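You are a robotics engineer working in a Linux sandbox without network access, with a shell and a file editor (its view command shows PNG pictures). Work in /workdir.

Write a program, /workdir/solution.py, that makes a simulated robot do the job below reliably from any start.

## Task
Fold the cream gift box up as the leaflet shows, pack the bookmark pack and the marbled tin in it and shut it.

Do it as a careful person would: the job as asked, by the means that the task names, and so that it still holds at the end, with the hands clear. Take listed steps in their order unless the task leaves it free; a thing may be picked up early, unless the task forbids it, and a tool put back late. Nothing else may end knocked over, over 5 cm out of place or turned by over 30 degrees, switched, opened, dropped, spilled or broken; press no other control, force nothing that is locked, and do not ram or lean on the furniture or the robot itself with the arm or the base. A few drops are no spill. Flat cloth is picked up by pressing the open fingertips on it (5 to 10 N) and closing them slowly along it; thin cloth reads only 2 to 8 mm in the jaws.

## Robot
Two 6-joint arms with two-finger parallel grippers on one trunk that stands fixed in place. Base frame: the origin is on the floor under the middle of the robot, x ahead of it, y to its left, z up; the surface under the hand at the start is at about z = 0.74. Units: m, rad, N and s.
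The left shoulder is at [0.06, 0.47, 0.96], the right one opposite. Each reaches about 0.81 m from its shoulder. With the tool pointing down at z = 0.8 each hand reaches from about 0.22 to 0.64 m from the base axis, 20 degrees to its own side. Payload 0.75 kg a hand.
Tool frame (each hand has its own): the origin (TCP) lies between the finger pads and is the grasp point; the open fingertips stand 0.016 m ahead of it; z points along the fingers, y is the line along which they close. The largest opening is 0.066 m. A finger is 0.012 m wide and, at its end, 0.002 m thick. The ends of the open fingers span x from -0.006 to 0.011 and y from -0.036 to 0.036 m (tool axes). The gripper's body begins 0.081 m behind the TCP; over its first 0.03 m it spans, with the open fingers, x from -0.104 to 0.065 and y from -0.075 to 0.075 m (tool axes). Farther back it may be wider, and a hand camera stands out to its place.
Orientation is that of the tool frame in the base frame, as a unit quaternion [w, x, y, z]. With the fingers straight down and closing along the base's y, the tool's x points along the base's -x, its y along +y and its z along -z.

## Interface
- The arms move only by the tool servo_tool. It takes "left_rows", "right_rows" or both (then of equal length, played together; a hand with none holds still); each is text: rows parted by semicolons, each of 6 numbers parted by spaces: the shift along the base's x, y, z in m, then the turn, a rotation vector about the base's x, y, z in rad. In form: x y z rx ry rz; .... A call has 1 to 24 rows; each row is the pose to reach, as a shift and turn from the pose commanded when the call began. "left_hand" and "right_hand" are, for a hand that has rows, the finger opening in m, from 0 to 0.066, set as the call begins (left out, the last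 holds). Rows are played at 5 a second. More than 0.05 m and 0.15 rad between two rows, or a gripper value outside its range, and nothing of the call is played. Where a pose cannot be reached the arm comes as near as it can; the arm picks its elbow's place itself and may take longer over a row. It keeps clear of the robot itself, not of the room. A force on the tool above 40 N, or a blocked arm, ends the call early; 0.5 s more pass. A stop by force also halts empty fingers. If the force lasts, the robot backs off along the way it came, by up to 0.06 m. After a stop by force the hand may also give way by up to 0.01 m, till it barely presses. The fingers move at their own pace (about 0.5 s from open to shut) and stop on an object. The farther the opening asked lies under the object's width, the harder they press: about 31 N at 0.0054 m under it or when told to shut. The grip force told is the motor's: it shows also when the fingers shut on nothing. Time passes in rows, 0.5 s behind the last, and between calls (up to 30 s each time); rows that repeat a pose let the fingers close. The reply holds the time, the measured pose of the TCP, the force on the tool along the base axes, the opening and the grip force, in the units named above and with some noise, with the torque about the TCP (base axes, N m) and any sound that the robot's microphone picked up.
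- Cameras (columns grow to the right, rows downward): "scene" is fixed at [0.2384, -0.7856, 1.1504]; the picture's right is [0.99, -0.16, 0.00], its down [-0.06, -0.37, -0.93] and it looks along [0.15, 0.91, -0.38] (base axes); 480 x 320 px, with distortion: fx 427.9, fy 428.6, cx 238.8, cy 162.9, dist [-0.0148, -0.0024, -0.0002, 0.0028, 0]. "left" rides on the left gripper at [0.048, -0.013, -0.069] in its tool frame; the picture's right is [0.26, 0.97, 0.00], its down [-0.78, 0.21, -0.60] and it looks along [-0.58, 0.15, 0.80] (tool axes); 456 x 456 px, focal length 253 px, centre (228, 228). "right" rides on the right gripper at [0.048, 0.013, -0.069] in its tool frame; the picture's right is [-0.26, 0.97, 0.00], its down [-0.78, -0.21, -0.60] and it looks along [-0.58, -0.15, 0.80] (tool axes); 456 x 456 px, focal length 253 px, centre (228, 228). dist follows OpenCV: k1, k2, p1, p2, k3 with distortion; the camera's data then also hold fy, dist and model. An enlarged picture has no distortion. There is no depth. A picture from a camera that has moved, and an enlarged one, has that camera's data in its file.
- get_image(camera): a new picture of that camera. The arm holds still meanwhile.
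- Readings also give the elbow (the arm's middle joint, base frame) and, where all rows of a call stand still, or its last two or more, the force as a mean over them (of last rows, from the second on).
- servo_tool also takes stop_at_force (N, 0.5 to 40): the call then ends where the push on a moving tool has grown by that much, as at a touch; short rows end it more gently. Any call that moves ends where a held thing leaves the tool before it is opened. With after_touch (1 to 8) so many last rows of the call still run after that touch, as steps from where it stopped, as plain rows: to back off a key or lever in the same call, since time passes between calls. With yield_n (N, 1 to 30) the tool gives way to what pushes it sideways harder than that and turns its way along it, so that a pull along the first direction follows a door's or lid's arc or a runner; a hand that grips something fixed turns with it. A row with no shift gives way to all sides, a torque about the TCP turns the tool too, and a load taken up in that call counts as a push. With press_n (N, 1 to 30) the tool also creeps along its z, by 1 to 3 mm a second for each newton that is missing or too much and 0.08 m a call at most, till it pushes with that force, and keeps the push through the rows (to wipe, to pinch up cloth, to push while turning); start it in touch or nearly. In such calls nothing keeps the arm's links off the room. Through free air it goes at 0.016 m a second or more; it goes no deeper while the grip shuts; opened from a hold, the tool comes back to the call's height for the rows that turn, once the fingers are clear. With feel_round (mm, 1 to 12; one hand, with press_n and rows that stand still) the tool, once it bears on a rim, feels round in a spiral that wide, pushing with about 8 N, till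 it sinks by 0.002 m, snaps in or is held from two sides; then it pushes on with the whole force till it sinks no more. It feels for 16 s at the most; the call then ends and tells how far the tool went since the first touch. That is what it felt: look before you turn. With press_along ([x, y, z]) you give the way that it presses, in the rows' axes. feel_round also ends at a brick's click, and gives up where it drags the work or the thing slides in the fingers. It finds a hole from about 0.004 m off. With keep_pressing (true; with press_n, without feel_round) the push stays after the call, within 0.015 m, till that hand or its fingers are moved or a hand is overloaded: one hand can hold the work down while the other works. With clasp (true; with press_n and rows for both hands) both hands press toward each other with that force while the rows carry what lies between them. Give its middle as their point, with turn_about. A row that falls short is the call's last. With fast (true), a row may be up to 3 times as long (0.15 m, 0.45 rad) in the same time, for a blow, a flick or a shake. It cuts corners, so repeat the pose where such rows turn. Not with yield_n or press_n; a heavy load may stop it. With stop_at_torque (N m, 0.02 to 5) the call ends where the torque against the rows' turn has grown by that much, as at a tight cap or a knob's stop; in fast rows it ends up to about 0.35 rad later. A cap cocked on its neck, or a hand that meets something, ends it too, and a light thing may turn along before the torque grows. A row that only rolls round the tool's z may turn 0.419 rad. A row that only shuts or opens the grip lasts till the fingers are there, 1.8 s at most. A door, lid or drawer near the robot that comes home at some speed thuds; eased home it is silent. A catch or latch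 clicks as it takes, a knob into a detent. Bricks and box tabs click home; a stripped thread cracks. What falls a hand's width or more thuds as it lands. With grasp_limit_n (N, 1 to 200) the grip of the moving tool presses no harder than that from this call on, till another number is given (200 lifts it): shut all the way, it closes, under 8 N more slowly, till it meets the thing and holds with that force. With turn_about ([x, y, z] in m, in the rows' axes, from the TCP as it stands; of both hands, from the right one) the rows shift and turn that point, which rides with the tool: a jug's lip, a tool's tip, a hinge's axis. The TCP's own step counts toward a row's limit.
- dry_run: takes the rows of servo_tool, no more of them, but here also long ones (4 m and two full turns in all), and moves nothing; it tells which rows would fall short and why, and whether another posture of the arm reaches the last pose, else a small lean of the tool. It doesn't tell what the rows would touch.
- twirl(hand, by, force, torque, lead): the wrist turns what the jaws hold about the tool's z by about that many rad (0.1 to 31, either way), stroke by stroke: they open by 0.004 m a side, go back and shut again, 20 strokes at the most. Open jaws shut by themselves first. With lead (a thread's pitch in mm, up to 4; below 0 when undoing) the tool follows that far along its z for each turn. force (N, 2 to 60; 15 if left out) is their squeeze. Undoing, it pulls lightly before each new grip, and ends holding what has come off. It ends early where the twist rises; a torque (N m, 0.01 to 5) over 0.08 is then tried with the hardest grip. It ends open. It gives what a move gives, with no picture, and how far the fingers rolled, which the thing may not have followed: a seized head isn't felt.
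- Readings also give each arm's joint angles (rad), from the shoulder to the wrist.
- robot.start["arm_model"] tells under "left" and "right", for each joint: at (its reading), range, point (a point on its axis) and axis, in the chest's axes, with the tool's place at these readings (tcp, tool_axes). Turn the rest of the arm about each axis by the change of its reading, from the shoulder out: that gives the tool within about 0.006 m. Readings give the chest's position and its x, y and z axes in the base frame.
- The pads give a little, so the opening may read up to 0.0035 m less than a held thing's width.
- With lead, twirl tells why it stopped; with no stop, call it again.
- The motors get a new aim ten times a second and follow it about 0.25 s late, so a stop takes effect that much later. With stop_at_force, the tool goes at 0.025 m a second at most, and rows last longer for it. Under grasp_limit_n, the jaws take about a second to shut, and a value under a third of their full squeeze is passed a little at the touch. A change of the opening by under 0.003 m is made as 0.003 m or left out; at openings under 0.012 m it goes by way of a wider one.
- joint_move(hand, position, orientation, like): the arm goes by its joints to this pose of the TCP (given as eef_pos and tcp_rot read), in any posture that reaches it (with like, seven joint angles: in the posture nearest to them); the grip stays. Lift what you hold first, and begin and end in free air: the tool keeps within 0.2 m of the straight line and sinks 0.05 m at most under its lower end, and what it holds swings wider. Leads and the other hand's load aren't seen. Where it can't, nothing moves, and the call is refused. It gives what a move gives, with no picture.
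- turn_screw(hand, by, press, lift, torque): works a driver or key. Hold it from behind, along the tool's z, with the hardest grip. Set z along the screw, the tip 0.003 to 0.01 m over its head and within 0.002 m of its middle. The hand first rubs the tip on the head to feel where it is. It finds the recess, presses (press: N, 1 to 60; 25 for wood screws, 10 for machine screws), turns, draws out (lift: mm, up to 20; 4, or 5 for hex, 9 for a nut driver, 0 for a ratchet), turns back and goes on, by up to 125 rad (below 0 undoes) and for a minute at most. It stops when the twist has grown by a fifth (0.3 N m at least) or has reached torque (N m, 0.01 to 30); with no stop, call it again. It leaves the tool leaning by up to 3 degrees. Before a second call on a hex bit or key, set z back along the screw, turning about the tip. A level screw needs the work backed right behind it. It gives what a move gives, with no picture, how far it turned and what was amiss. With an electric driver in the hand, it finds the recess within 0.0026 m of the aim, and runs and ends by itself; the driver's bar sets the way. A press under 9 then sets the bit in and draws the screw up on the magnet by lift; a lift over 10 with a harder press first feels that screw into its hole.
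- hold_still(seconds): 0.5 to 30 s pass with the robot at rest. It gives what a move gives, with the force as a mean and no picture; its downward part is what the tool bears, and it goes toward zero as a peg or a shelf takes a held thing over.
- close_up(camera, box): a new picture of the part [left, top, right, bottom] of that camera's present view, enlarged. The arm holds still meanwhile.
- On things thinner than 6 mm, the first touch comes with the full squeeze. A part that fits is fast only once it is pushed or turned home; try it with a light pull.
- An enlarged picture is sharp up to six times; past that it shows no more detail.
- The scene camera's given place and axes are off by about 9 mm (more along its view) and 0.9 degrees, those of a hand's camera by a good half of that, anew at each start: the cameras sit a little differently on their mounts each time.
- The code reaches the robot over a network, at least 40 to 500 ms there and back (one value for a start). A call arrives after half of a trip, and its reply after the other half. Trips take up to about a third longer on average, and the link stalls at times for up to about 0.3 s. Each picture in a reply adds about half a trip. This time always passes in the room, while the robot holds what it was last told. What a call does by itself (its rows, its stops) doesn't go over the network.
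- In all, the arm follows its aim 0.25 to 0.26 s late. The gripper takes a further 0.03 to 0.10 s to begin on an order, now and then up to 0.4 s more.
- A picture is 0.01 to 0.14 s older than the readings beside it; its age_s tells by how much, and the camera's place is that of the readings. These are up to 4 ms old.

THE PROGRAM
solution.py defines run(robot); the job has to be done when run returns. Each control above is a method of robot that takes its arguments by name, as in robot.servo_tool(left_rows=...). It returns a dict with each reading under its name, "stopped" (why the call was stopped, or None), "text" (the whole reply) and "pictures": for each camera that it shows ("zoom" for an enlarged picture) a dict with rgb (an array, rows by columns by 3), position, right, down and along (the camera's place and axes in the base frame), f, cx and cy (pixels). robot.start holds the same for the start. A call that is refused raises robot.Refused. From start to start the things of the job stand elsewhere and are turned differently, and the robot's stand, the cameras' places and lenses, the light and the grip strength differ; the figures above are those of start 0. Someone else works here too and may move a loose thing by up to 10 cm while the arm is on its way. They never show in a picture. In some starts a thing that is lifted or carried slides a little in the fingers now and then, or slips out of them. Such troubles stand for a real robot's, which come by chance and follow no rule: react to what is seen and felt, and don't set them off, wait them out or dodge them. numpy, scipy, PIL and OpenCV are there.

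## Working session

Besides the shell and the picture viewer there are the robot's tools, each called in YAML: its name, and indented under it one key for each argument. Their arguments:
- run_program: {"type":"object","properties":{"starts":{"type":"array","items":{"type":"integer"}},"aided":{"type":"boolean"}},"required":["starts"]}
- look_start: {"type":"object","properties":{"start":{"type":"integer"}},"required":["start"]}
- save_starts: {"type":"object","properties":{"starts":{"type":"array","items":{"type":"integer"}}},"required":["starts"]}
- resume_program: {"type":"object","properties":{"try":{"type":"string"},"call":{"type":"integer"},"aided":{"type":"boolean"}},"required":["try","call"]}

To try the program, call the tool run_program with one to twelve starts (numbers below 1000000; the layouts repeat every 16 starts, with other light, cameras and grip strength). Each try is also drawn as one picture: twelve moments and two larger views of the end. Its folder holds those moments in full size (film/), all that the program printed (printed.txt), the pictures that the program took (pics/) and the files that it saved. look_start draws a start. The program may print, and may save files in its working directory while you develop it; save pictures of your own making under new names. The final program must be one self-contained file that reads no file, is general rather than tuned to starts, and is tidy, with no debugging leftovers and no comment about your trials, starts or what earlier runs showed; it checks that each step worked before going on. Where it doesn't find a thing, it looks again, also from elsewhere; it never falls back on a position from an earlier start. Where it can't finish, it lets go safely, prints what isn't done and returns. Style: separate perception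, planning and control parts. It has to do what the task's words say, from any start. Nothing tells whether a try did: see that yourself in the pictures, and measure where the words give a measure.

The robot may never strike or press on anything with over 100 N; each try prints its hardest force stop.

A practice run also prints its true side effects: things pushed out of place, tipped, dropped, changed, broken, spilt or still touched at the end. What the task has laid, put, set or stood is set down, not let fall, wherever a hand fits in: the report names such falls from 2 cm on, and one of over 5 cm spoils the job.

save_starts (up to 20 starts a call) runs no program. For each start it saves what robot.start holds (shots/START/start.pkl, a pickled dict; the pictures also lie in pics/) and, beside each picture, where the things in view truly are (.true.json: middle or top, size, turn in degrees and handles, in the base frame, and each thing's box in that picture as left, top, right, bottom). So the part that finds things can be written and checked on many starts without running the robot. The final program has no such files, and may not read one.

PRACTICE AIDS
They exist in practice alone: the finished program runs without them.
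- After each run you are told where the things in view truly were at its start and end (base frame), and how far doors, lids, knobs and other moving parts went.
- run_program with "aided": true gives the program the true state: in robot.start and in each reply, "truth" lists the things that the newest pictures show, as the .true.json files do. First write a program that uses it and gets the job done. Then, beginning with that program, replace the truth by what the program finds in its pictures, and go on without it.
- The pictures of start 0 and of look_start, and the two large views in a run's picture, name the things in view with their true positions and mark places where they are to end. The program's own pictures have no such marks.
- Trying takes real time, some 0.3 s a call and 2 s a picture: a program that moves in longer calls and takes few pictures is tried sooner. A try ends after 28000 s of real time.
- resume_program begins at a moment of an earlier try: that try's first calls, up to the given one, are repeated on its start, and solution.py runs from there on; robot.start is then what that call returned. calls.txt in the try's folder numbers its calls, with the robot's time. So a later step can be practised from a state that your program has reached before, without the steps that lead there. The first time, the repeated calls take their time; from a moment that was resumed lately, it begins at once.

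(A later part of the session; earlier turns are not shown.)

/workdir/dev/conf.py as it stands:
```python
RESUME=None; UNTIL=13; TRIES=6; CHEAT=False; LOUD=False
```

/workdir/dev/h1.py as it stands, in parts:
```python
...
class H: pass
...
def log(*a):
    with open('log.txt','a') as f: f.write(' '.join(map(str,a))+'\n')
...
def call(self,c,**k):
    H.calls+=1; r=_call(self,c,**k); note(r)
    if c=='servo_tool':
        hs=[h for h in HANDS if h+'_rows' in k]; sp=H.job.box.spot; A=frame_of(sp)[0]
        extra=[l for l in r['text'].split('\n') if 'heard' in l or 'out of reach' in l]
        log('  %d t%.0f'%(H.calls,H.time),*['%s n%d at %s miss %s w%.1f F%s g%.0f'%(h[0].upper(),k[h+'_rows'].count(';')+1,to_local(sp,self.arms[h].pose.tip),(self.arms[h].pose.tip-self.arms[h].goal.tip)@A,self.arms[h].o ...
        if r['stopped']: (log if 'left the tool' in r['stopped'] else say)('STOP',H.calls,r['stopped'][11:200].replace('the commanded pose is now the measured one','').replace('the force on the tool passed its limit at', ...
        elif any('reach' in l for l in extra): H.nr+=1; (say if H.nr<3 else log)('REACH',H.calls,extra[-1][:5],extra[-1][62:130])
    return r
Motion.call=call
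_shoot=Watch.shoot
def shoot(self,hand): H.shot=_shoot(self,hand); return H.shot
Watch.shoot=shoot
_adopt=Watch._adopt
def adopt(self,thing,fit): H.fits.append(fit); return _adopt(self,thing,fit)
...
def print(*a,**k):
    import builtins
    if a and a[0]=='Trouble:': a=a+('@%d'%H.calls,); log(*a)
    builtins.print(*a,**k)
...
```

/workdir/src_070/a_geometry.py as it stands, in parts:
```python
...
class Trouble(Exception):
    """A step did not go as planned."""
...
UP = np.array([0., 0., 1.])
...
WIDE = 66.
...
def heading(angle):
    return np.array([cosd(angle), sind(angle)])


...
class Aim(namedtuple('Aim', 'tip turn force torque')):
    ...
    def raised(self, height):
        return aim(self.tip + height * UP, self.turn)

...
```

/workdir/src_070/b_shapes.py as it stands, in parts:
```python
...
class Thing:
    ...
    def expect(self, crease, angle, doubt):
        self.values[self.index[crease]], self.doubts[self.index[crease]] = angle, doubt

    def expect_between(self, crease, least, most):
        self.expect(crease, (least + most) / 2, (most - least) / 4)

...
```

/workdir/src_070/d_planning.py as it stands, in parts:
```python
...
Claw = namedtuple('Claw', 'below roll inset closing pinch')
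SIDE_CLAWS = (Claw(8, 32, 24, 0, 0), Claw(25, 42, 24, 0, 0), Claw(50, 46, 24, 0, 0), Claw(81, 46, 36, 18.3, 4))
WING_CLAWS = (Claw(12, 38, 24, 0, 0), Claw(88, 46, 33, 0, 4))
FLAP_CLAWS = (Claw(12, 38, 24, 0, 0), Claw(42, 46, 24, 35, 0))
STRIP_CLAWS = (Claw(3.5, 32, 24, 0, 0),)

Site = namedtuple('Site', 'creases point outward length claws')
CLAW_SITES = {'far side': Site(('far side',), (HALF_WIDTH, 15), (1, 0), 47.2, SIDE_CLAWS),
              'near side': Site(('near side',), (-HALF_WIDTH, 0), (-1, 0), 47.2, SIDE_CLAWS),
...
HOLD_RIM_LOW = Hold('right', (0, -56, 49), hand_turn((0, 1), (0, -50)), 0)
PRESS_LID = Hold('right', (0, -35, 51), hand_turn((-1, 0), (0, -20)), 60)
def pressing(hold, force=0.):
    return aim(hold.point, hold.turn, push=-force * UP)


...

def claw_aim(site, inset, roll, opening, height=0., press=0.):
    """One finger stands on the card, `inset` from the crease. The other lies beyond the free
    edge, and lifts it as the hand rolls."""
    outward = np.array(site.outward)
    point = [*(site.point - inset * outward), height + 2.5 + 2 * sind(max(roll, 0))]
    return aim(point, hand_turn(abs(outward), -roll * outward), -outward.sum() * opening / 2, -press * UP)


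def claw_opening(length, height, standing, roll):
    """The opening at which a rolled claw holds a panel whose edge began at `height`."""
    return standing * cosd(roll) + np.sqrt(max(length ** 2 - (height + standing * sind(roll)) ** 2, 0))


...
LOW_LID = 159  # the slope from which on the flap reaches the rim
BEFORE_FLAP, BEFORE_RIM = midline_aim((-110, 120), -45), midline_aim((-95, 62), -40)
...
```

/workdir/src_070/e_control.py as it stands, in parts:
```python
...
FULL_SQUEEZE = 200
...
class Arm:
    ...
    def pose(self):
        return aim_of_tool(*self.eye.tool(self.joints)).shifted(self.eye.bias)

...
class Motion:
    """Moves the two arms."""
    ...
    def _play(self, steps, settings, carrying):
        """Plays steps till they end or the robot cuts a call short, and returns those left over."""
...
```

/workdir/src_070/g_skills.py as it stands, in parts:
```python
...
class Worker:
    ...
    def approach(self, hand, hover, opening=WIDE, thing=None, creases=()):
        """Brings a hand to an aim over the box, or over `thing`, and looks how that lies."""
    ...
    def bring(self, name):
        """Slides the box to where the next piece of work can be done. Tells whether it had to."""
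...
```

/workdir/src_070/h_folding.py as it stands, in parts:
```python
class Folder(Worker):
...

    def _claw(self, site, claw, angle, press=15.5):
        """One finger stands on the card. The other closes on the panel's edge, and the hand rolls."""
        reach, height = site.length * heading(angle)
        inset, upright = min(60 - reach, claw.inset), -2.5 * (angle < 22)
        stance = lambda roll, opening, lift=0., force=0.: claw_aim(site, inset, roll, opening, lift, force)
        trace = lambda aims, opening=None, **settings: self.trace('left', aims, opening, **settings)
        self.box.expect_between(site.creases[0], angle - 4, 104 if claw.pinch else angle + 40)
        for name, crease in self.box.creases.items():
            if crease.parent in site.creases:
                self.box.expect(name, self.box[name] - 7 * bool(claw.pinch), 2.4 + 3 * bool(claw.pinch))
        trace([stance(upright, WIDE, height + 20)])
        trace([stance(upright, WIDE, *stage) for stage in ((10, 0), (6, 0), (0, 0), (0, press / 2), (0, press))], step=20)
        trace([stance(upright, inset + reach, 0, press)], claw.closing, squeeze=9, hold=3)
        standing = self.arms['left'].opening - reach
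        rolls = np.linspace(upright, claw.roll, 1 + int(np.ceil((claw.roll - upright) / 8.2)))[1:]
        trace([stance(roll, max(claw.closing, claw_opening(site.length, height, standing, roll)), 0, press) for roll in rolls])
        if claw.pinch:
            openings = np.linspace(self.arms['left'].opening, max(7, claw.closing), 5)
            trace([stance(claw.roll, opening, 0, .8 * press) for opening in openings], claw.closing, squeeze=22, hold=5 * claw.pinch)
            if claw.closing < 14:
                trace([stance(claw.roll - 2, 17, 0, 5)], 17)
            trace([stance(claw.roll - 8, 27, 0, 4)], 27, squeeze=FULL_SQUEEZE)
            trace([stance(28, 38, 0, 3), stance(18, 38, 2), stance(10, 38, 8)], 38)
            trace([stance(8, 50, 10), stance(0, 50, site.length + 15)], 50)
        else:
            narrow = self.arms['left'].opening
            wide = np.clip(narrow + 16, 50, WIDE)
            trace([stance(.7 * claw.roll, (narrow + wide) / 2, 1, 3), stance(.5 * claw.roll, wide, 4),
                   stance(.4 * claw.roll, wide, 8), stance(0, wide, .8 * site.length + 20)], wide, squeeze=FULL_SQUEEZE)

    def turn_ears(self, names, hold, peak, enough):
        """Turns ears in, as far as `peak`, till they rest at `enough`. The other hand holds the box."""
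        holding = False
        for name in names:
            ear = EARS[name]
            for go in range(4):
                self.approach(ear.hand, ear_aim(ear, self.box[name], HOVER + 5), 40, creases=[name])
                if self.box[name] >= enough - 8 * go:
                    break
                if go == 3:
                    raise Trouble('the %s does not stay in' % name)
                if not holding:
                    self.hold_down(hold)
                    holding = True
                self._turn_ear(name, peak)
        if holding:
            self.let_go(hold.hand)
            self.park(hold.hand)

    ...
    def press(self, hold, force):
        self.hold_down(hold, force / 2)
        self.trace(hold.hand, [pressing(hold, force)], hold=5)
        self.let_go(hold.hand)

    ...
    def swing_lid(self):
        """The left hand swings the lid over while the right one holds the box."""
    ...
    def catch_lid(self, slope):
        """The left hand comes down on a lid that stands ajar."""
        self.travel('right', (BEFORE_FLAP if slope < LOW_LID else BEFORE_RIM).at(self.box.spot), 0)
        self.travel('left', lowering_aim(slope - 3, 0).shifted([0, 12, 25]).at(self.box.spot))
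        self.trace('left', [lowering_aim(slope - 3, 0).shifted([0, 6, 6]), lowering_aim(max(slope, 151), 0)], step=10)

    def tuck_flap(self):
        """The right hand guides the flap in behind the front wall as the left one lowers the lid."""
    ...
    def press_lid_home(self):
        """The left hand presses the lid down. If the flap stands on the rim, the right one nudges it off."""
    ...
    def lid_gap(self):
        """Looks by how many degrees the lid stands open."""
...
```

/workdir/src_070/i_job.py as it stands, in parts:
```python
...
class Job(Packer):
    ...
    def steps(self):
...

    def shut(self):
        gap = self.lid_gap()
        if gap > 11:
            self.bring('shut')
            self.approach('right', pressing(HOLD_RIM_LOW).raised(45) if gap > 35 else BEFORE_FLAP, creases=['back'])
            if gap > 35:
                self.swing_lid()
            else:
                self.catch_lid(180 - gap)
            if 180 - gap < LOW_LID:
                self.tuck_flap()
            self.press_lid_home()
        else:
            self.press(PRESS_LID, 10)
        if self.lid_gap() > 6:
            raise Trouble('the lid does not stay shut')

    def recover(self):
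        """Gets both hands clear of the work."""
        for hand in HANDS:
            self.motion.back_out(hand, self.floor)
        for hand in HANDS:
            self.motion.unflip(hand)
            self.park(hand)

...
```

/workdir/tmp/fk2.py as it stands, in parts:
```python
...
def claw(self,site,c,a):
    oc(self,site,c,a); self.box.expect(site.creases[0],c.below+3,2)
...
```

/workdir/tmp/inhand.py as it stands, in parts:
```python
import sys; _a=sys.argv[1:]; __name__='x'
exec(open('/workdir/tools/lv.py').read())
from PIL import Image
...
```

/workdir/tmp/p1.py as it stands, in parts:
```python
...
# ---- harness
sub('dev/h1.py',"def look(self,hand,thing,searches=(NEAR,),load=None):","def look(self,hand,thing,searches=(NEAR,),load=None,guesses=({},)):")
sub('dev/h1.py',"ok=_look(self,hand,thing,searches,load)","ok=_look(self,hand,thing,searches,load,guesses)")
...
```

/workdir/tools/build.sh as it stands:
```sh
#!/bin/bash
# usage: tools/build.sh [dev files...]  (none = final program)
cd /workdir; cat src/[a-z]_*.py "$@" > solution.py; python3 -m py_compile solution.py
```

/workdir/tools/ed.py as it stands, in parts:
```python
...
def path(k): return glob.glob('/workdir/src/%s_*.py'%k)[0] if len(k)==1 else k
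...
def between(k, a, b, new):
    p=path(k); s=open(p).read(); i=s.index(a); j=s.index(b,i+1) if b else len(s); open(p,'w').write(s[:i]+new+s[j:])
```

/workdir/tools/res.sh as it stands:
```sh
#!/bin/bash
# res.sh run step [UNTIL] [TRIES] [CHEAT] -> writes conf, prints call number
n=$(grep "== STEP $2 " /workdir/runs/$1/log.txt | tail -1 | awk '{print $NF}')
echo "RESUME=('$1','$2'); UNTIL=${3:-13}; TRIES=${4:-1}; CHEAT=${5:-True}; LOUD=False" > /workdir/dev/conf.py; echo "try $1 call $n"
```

```bash
cd /workdir; python3 - <<'E'
import sys; sys.path.insert(0,'/workdir/tools'); from ed import *
sub('dev/h1.py',"(self.arms[h].pose.tip-self.arms[h].goal.tip)@A","(self.arms[h].pose.tip-H.goals[h].tip)@A")
sub('dev/h1.py',"Motion.call=call\n","Motion.call=call\n_play=Motion._play\ndef play(self,steps,*a): H.goals=steps[-1]; return _play(self,steps,*a)\nMotion._play=play\n")
E
cat > tools/claw1.py <<'E'
import re,sys,glob
import numpy as np
pat=re.compile(r'\s+(\d+) t\d+ L n(\d+) at \[(.*?)\] miss \[(.*?)\] w([\d.]+) F\[(.*?)\](?: g(\d+))? \| (.*)')
V=lambda s: np.array(s.split(),float)
R=[]
for g in sys.argv[1:]:
  for d in sorted(glob.glob('runs/'+g)):
    L=[pat.match(l) for l in open(d+"/log.txt") if " R n" not in l]; L=[(int(m[1]),int(m[2]),V(m[3]),V(m[4]),float(m[5]),V(m[6]),dict((k,int(v)) for k,v in re.findall(r'(\w+)=(-?\d+)',m[8])),m[7]) for m in L if m]
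    out={}
    for a,b,c in zip(L,L[1:],L[2:]):
        if a[4]>64 and a[5][2]>12 and b[1]==4 and b[0]==a[0]+1 and c[0]==a[0]+2 and b[4]<65.5:
            x,y=a[2][:2]
            k='fl' if y>215 else 'ri' if y<-100 else ('nw' if x<0 else 'fw') if y>150 else 'ns' if x<0 else 'fs'
            i=int(k in('fl','ri')); s=np.sign(a[2][i]); edge=dict(fl=275.7,ri=164.3,nw=126,fw=126,ns=138.7,fs=138.7)[k]
            if a[6].get(k,0)<12: R.append((k,c[6].get(k,0),'%s %s:%d %d>%d w%.1f>%.0f g%s gap0 %.1f gap1 %.1f z%.1f F%.0f>%.0f'%(k,d[-2:],a[0],a[6].get(k,0),c[6].get(k,0),b[4],c[4],b[7],s*a[2][i]+a[4]/2-edge,s*b[2][i]+b[4]/2-edge,a[2][2],a[5][2],b[5][2])))
for r in sorted(R): print(r[2])
E
python3 tools/claw1.py '070*' '069*' | grep -E "^(nw|ns|fl)" | pr -2 -t -w 150
```

```text
fl 32:390 0>0 w63.7>36 g7 gap0 7.1 gap1 6.8 z1.8 F24>23			   ns 51:137 0>42 w59.0>53 g9 gap0 6.2 gap1 1.2 z1.1 F25>21
fl 37:413 0>0 w63.4>38 g7 gap0 9.1 gap1 9.0 z1.7 F24>24			   ns 52:98 0>42 w57.3>53 g7 gap0 7.8 gap1 -0.5 z2.3 F21>18
fl 37:429 0>0 w64.7>40 g6 gap0 6.1 gap1 6.1 z1.4 F21>24			   ns 32:133 0>43 w60.2>55 g8 gap0 5.0 gap1 -0.2 z1.7 F20>20
fl 47:452 0>0 w59.6>36 g6 gap0 8.0 gap1 4.5 z0.9 F20>23			   ns 37:138 0>43 w59.0>54 g9 gap0 5.3 gap1 -1.0 z2.1 F25>23
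fl 49:377 0>0 w63.1>40 g7 gap0 11.0 gap1 10.4 z0.4 F23>22		   ns 47:91 0>43 w61.5>53 g5 gap0 5.2 gap1 2.1 z1.4 F25>21
fl 49:390 0>0 w62.7>29 g6 gap0 9.9 gap1 9.8 z1.8 F24>23			   ns 49:89 0>43 w59.2>54 g9 gap0 6.2 gap1 1.6 z1.1 F24>21
fl 56:379 0>0 w58.2>29 g8 gap0 6.6 gap1 -0.3 z-0.3 F27>20		   ns 59:97 3>44 w60.0>49 g8 gap0 5.4 gap1 0.2 z2.1 F21>18
fl 59:383 0>0 w64.6>27 g6 gap0 8.6 gap1 8.4 z1.5 F22>24			   ns 55:168 5>54 w59.3>48 g8 gap0 5.4 gap1 0.5 z0.8 F20>20
fl 59:396 0>0 w64.6>39 g5 gap0 8.5 gap1 8.4 z2.9 F28>28			   ns 42:136 7>62 w58.8>50 g9 gap0 6.4 gap1 0.2 z-0.4 F18>17
fl 37:445 0>3 w59.0>40 g6 gap0 5.7 gap1 0.0 z0.9 F21>20			   nw 32:334 0>0 w56.6>38 g6 gap0 8.6 gap1 0.2 z2.6 F28>19
fl 41:365 0>3 w54.1>33 g5 gap0 10.7 gap1 1.4 z1.8 F23>22		   nw 41:309 0>0 w64.9>39 g6 gap0 4.4 gap1 4.6 z2.9 F30>26
fl 42:469 0>5 w58.3>40 g9 gap0 6.4 gap1 -0.2 z-0.7 F20>20		   nw 47:373 0>0 w57.2>33 g8 gap0 7.8 gap1 0.1 z2.1 F24>19
fl 52:356 0>5 w55.4>20 g7 gap0 10.1 gap1 -0.6 z1.2 F24>20		   nw 47:386 0>0 w58.8>39 g7 gap0 5.7 gap1 -0.4 z1.5 F22>17
fl 55:509 0>6 w58.2>7 g8 gap0 6.9 gap1 0.3 z-0.2 F19>18			   nw 55:395 0>0 w57.8>41 g7 gap0 7.1 gap1 0.0 z2.0 F25>22
fl 56:395 2>15 w57.6>44 g9 gap0 7.2 gap1 0.5 z-0.1 F20>16		   nw 55:411 0>0 w59.8>42 g6 gap0 6.6 gap1 1.3 z-0.2 F20>19
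fl 55:517 6>21 w59.5>42 g8 gap0 5.3 gap1 -0.6 z-1.0 F19>19		   nw 55:419 0>0 w59.4>36 g6 gap0 5.2 gap1 -0.7 z1.8 F26>23
fl 34:530 0>22 w59.6>44 g1 gap0 8.4 gap1 3.8 z0.8 F23>17		   nw 55:432 0>0 w59.2>41 g6 gap0 4.6 gap1 -1.2 z1.6 F25>23
fl 37:461 3>24 w60.6>45 g7 gap0 4.6 gap1 -0.1 z1.0 F25>22		   nw 55:440 0>2 w60.3>34 g10 gap0 4.6 gap1 0.1 z2.0 F22>21
fl 51:455 0>52 w57.2>43 g9 gap0 8.9 gap1 1.5 z-0.4 F19>15		   nw 59:311 0>5 w58.1>41 g9 gap0 7.7 gap1 1.0 z2.0 F24>21
fl 49:406 0>56 w56.3>46 g6 gap0 8.7 gap1 2.4 z0.5 F20>21		   nw 42:395 0>6 w55.2>39 g10 gap0 10.7 gap1 1.4 z1.3 F20>17
fl 32:406 0>60 w57.6>49 g8 gap0 7.6 gap1 0.8 z1.3 F22>20		   nw 56:307 0>6 w57.3>38 g9 gap0 8.6 gap1 2.8 z1.4 F26>21
fl 59:412 0>61 w59.3>48 g9 gap0 6.6 gap1 1.2 z1.7 F24>22		   nw 37:357 0>8 w58.4>41 g9 gap0 6.2 gap1 -0.2 z3.9 F27>23
fl 47:465 2>62 w58.1>49 g8 gap0 5.9 gap1 1.9 z1.6 F25>22		   nw 49:300 0>8 w58.1>40 g10 gap0 7.3 gap1 0.5 z2.1 F29>20
fl 42:477 5>65 w59.8>49 g6 gap0 5.4 gap1 -0.1 z-1.2 F16>14		   nw 47:399 0>20 w59.5>33 g7 gap0 5.1 gap1 0.0 z1.4 F24>23
fl 52:364 5>66 w58.6>48 g8 gap0 6.6 gap1 -0.2 z0.5 F19>18		   nw 41:317 0>23 w59.4>44 g5 gap0 6.0 gap1 0.7 z3.1 F25>21
fl 41:378 4>70 w57.6>43 g7 gap0 7.7 gap1 1.3 z2.4 F24>21		   nw 51:381 0>24 w58.0>45 g9 gap0 6.8 gap1 0.9 z1.0 F19>20
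ns 55:144 0>0 w58.1>43 g6 gap0 7.3 gap1 1.5 z1.2 F23>19			   nw 55:453 2>25 w59.9>44 g8 gap0 4.1 gap1 -0.8 z1.8 F27>22
ns 55:152 0>0 w59.3>31 g7 gap0 6.2 gap1 0.9 z0.8 F21>20			   nw 56:315 6>59 w59.2>45 g9 gap0 6.6 gap1 2.9 z1.1 F24>22
ns 56:90 0>0 w64.0>31 g6 gap0 6.7 gap1 6.1 z0.6 F24>22			   nw 32:342 0>60 w56.6>48 g5 gap0 8.0 gap1 -0.2 z2.8 F24>21
ns 59:89 0>3 w59.8>36 g8 gap0 5.7 gap1 0.4 z1.8 F21>21			   nw 34:469 0>61 w58.0>49 g7 gap0 7.1 gap1 0.1 z2.5 F25>22
ns 55:160 0>4 w59.0>40 g9 gap0 5.8 gap1 0.4 z0.6 F21>17			   nw 52:308 0>61 w58.9>50 g8 gap0 5.2 gap1 -0.8 z3.0 F29>19
ns 42:128 0>7 w57.4>36 g8 gap0 7.9 gap1 0.1 z-0.0 F23>19		   nw 37:365 8>63 w56.0>47 g9 gap0 8.1 gap1 -1.3 z2.7 F28>23
ns 56:98 0>40 w56.0>51 g9 gap0 9.7 gap1 0.7 z1.0 F22>19			   nw 59:319 5>64 w58.3>46 g9 gap0 6.9 gap1 0.6 z2.3 F26>23
ns 41:85 0>41 w59.6>51 g9 gap0 5.6 gap1 1.1 z1.1 F22>17			   nw 42:408 6>65 w58.6>48 g8 gap0 7.1 gap1 1.2 z-0.0 F19>18
ns 34:159 0>42 w59.2>52 g7 gap0 5.8 gap1 -0.1 z2.1 F28>22		   nw 49:308 8>78 w59.0>42 g9 gap0 5.4 gap1 0.1 z1.9 F26>21
```

```bash
cd /workdir; python3 - <<'E'
import sys; sys.path.insert(0,'/workdir/tools'); from ed import *
sub('d',"def claw_aim(site, inset, roll, opening, height=0., press=0.):","def claw_aim(site, inset, roll, opening, height=0., press=0., pull=0.):")
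sub('d',"-outward.sum() * opening / 2, -press * UP)","-outward.sum() * opening / 2,\n               [*(-pull * outward), -press])")
sub('d',"WING_CLAWS = (Claw(12, 38, 24, 0, 0)","WING_CLAWS = (Claw(20, 38, 24, 0, 0)")
sub('d',"STRIP_CLAWS = (Claw(3.5, 32, 24, 0, 0),)\n","STRIP_CLAWS = (Claw(3.5, 32, 24, 0, 0),)\n# Roll, opening and press as a pinch is let go: little by little, since the fingers outrun the arm.\nRELEASE = ((44, 17, 5), (41, 22.5, 4), (38, 27.5, 3), (33, 32.5, 3), (28, 38, 2))\n")
between('h','    def _claw(','    def turn_ears(','''    def _claw(self, site, claw, angle, press=15.5):
        """One finger stands on the card. The other closes on the panel's edge, and the hand rolls."""
        arm = self.arms['left']
        reach, height = site.length * heading(angle)
        inset, upright = min(60 - reach, claw.inset), -2.5 * (angle < 22)
        squeeze, pull = (13, 5) if angle < 12 else (9, 0)
        stance = lambda *state: claw_aim(site, inset, *state)
        trace = lambda aims, opening=None, **settings: self.trace('left', aims, opening, **settings)
        self.box.expect_between(site.creases[0], angle - 4, 104 if claw.pinch else angle + 40)
        for name, crease in self.box.creases.items():
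            if crease.parent in site.creases:
                self.box.expect(name, self.box[name] - 7 * bool(claw.pinch), 2.4 + 3 * bool(claw.pinch))
        trace([stance(upright, WIDE, height + 20)])
        trace([stance(upright, WIDE, *stage) for stage in ((10, 0), (6, 0), (0, 0), (0, press / 2), (0, press))], step=20)
        for upright in upright + np.arange(4.):
            trace([stance(upright, inset + reach, 0, press, pull)], claw.closing, squeeze=squeeze, hold=3)
            if arm.opening < 62:
                break
        standing = arm.opening - reach
        rolls = np.linspace(upright, claw.roll, 1 + int(np.ceil((claw.roll - upright) / 8.2)))[1:]
        trace([stance(roll, max(claw.closing, claw_opening(site.length, height, standing, roll)), 0, press, pull * (roll < 20))
               for roll in rolls])
        if claw.pinch:
            openings = np.linspace(arm.opening, max(7, claw.closing), 5)
            trace([stance(claw.roll, opening, 0, .8 * press) for opening in openings], claw.closing, squeeze=22, hold=5 * claw.pinch)
            for roll, opening, force in RELEASE:
                if opening > arm.opening + 3:
                    trace([stance(roll, opening, 0, force)], opening, squeeze=FULL_SQUEEZE)
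            trace([stance(18, 38, 2), stance(10, 38, 8)], 38)
            trace([stance(8, 50, 10), stance(0, 50, site.length + 15)], 50)
        else:
            narrow, wide = arm.opening, np.clip(arm.opening + 16, 50, WIDE)
            trace([stance(.7 * claw.roll, (narrow + wide) / 2, 1, 3), stance(.5 * claw.roll, wide, 4),
                   stance(.4 * claw.roll, wide, 8), stance(0, wide, .8 * site.length + 20)], wide, squeeze=FULL_SQUEEZE)

''')
between('i','    def shut(self):','    def recover(','''    def shut(self):
        gap = self.lid_gap()
        if gap > 11:
            self.bring('shut')
            self.approach('right', pressing(HOLD_RIM_LOW).raised(45) if gap > 35 else BEFORE_FLAP, creases=['back'])
            if gap > 35:
                self.swing_lid()
            else:
                self.catch_lid(180 - gap)
            if 180 - gap < LOW_LID:
                self.tuck_flap()
            self.press_lid_home()
            gap = self.lid_gap()
        if 1.5 < gap <= 11:
            self.press(PRESS_LID, 6)
            gap = self.lid_gap()
        if gap > 5:
            raise Trouble('the lid does not stay shut')

''')
E
tools/res.sh 070_start55 8 9 2 False; tools/build.sh dev/h1.py
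```

```text
try 070_start55 call 388
```

resume_program:
  try: "070_start55"
  call: 388
  aided: true

```text
start 55: the program ran to its end; ended at 794 s after 91 calls; force stops 0; side effects: none; picture: runs/071_start55/film.png
truly, at the start (base frame, m): cream gift box middle [0.532, 0.281, 0.741], turned -23.0 degrees; bookmark pack middle [0.537, -0.024, 0.749], turned -117.0 degrees; cream gift box inside top [0.533, 0.283, 0.743], turned -23.0 degrees; marbled tin middle [0.352, 0.087, 0.75], turned -172.0 degrees; cream gift box left back ear middle [0.462, 0.409, 0.741], turned to 0.0 degrees (shut 90.0, open 0.0); cream gift box left side middle [0.426, 0.327, 0.741], turned to 0.0 degrees (shut 90.0, open 0.0); cream gift box left lid wing middle [0.507, 0.486, 0.741], turned to 0.0 degrees (shut 90.0, open 0.0); cream gift box left front ear middle [0.39, 0.242, 0.741], turned to -0.0 degrees (shut 90.0, open 0.0); cream gift box back wall middle [0.568, 0.364, 0.741], turned to -0.0 degrees (shut 90.0, open 0.0); cream gift box lid middle [0.601, 0.442, 0.741], turned to -0.0 degrees (shut 90.0, open 0.0); cream gift box front wall middle [0.496, 0.198, 0.741], turned to -0.0 degrees (shut 90.0, open 0.0); cream gift box wall top middle [0.486, 0.174, 0.741], turned to -0.0 degrees (shut 90.0, open 0.0); cream gift box inner wall middle [0.475, 0.149, 0.741], turned to -0.0 degrees (shut 90.0, open 0.0); cream gift box lid flap middle [0.633, 0.516, 0.741], turned to 0.0 degrees (shut 90.0, open 0.0); cream gift box right back ear middle [0.673, 0.318, 0.741], turned to 0.0 degrees (shut 90.0, open 0.0); cream gift box right side middle [0.638, 0.236, 0.741], turned to 0.0 degrees (shut 90.0, open 0.0)
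truly, at the end (base frame, m): cream gift box middle [0.393, -0.012, 0.742], turned -6.0 degrees; bookmark pack middle [0.402, -0.318, 0.749], turned -121.0 degrees; cream gift box inside top [0.393, -0.011, 0.743], turned -6.0 degrees; marbled tin middle [0.511, -0.366, 0.75], turned -116.0 degrees; cream gift box lid flap middle [0.417, 0.235, 0.756], turned to 50.9 degrees (shut 90.0, open 0.0); cream gift box lid middle [0.41, 0.162, 0.742], turned to -0.0 degrees (shut 90.0, open 0.0); cream gift box left lid wing middle [0.325, 0.173, 0.759], turned to 93.2 degrees (shut 90.0, open 0.0); cream gift box right lid wing middle [0.495, 0.156, 0.759], turned to 96.5 degrees (shut 90.0, open 0.0); cream gift box back wall middle [0.402, 0.077, 0.742], turned to -0.0 degrees (shut 90.0, open 0.0); cream gift box right back ear middle [0.464, 0.045, 0.766], turned to 87.9 degrees (shut 90.0, open 0.0); cream gift box left back ear middle [0.334, 0.057, 0.766], turned to 88.7 degrees (shut 90.0, open 0.0); cream gift box wall top middle [0.386, -0.076, 0.789], turned to 79.7 degrees (shut 90.0, open 0.0); cream gift box front wall middle [0.386, -0.079, 0.765], turned to 89.5 degrees (shut 90.0, open 0.0); cream gift box inner wall middle [0.387, -0.072, 0.767], turned to 99.3 degrees (shut 90.0, open 0.0); cream gift box left side middle [0.301, -0.003, 0.765], turned to 88.7 degrees (shut 90.0, open 0.0); cream gift box right side middle [0.484, -0.022, 0.765], turned to 88.7 degrees (shut 90.0, open 0.0)
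truly, parts that move: cream gift box left back ear turns from 90 (shut) to 0 (open) degrees: 0 at the start, -15 to 161.8 on the way, 88.7 at the end; cream gift box left side turns from 90 (shut) to 0 (open) degrees: 0 at the start, 0 to 141.7 on the way, 88.7 at the end; cream gift box left lid wing turns from 90 (shut) to 0 (open) degrees: 0 at the start, 0 to 160 on the way, 93.2 at the end; cream gift box left front ear turns from 90 (shut) to 0 (open) degrees: -0 at the start, -15.1 to 153 on the way, 89.6 at the end; cream gift box back wall turns from 90 (shut) to 0 (open) degrees: -0 at the start, -10.2 to 0.2 on the way, -0 at the end; cream gift box lid turns from 90 (shut) to 0 (open) degrees: -0 at the start, -0.2 to 7.5 on the way, -0 at the end; cream gift box front wall turns from 90 (shut) to 0 (open) degrees: -0 at the start, -0.2 to 91.4 on the way, 89.5 at the end; cream gift box wall top turns from 90 (shut) to 0 (open) degrees: -0 at the start, -0.1 to 98.2 on the way, 79.7 at the end
8 up @388-479 t794 [382.7 -10.   -5.2] fr=90 ri=80 in=99 fl=51 ns=89 nfe=90 nbe=89 nw=93 fbe=88 fw=96
```

```bash
cd /workdir && ls && cat tools/build.sh && wc -l src/* && cat dev/conf.py
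```

```text
__pycache__
dev
pics
runs
shots
solution.py
src
src_069
src_070
start0
tmp
tools
#!/bin/bash
# usage: tools/build.sh [dev files...]  (none = final program)
cd /workdir; cat src/[a-z]_*.py "$@" > solution.py; python3 -m py_compile solution.py
   179 src/a_geometry.py
   211 src/b_shapes.py
   402 src/c_perception.py
   502 src/d_planning.py
   238 src/e_control.py
   115 src/f_watch.py
   143 src/g_skills.py
   312 src/h_folding.py
   134 src/i_job.py
  2236 total
RESUME=('070_start55','8'); UNTIL=9; TRIES=2; CHEAT=False; LOUD=False
```

```bash
cd /workdir && cat src/i_job.py
```

```text
# ======================================================================================
# The job
# ======================================================================================

class Job(Packer):
    """The steps of the job. Each begins by looking, so that it can be taken again."""

    def steps(self):
        return [('find the things', self.survey),
                ('make room', self.make_room),
                ('lay the blank ready', self.lay_ready),
                ('fold the sides up', self.fold_sides),
                ('crease the inner wall', self.crease_strip),
                ('turn the back ears in', self.turn_back_ears),
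                ('turn the front ears in', self.turn_front_ears),
                ('lock the front wall', self.lock_front),
                ('fold the wings and the flap up', self.fold_lid),
                ('raise the back wall', self.fold_back),
                *(('pack the ' + item.name, functools.partial(self.pack_item, item)) for item in self.watch.items),
                ('shut the box', self.shut)]

    def survey(self):
        watch = self.watch
        watch.search_blank()
        watch.calibration.spots.append(self.box.spot)
        for hand in HANDS:
            if self.calibrate(hand, 5) < 2:
                raise Trouble('the blank does not show')
            watch.survey += self.scan(hand)
        for item in watch.items:
            if not watch.search_item(item, watch.survey[-8:]):
                self.find(item)
        watch.map_table()

    def make_room(self):
        for item in sorted(self.watch.items, key=lambda item: item.spot[1]):
            if is_in_the_way(item):
                self.clear_away(item)

    def lay_ready(self):
        self.bring('near side')
        self.watch.calibration.spots.append(self.box.spot)
        for hand in HANDS[::-1]:
            self.calibrate(hand, 3)

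    def fold_sides(self):
        for name in ('near side', 'far side'):
            self.fold_up(name)

    def crease_strip(self):
        self.fold_up('strip')

    def turn_back_ears(self):
        self.bring('back ears')
        self.turn_ears(BACK_EARS, HOLD_FRONT_WALL, 166, 80)

    def turn_front_ears(self):
        self.bring('front ears')
        self.turn_ears(FRONT_EARS, HOLD_BACK_WALL, 153, 78)

    def lock_front(self):
        if not self.front_stands():
            self.motion.clicks = 0
        if not self.tabs_are_home():
            self.bring('front')
            self.roll_front()
            self.pinch_tabs_home()
            if not (self.tabs_are_home() and self.front_stands()):
                raise Trouble('the tabs have not clicked home')

    def fold_lid(self):
        for name in ('near wing', 'far wing', 'flap'):
            self.fold_up(name)

    def fold_back(self):
        self.bring('back')
        self.raise_back()
        self.inspect('left', self.box, (0, 80, 25), ['back'])

    def pack_item(self, item):
        self.bring('pack')
        self.park('left')
        if not self.is_packed(item):
            self.pack(item)
            if not self.is_packed(item):
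                raise Trouble('the %s does not lie right' % item.name)

    def shut(self):
        gap = self.lid_gap()
        if gap > 11:
            self.bring('shut')
            self.approach('right', pressing(HOLD_RIM_LOW).raised(45) if gap > 35 else BEFORE_FLAP, creases=['back'])
            if gap > 35:
                self.swing_lid()
            else:
                self.catch_lid(180 - gap)
            if 180 - gap < LOW_LID:
                self.tuck_flap()
            self.press_lid_home()
            gap = self.lid_gap()
        if 1.5 < gap <= 11:
            self.press(PRESS_LID, 6)
            gap = self.lid_gap()
        if gap > 5:
            raise Trouble('the lid does not stay shut')

    def recover(self):
        """Gets both hands clear of the work."""
        for hand in HANDS:
            self.motion.back_out(hand, self.floor)
        for hand in HANDS:
            self.motion.unflip(hand)
            self.park(hand)

    def take(self, step, tries=6):
        """Tells whether the step was done."""
        for attempt in range(tries):
            try:
                if attempt:
                    self.recover()
                step()
                return True
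            except Trouble as trouble:
                print('Trouble:', trouble)
        return False


def run(robot):
    job = Job(robot)
    steps = job.steps()
    while steps and job.take(steps[0][1]):
        steps.pop(0)
    job.take(job.recover)
    print('Not done: ' + ', '.join(name for name, _ in steps) if steps else 'The box is folded, packed and shut.')
```

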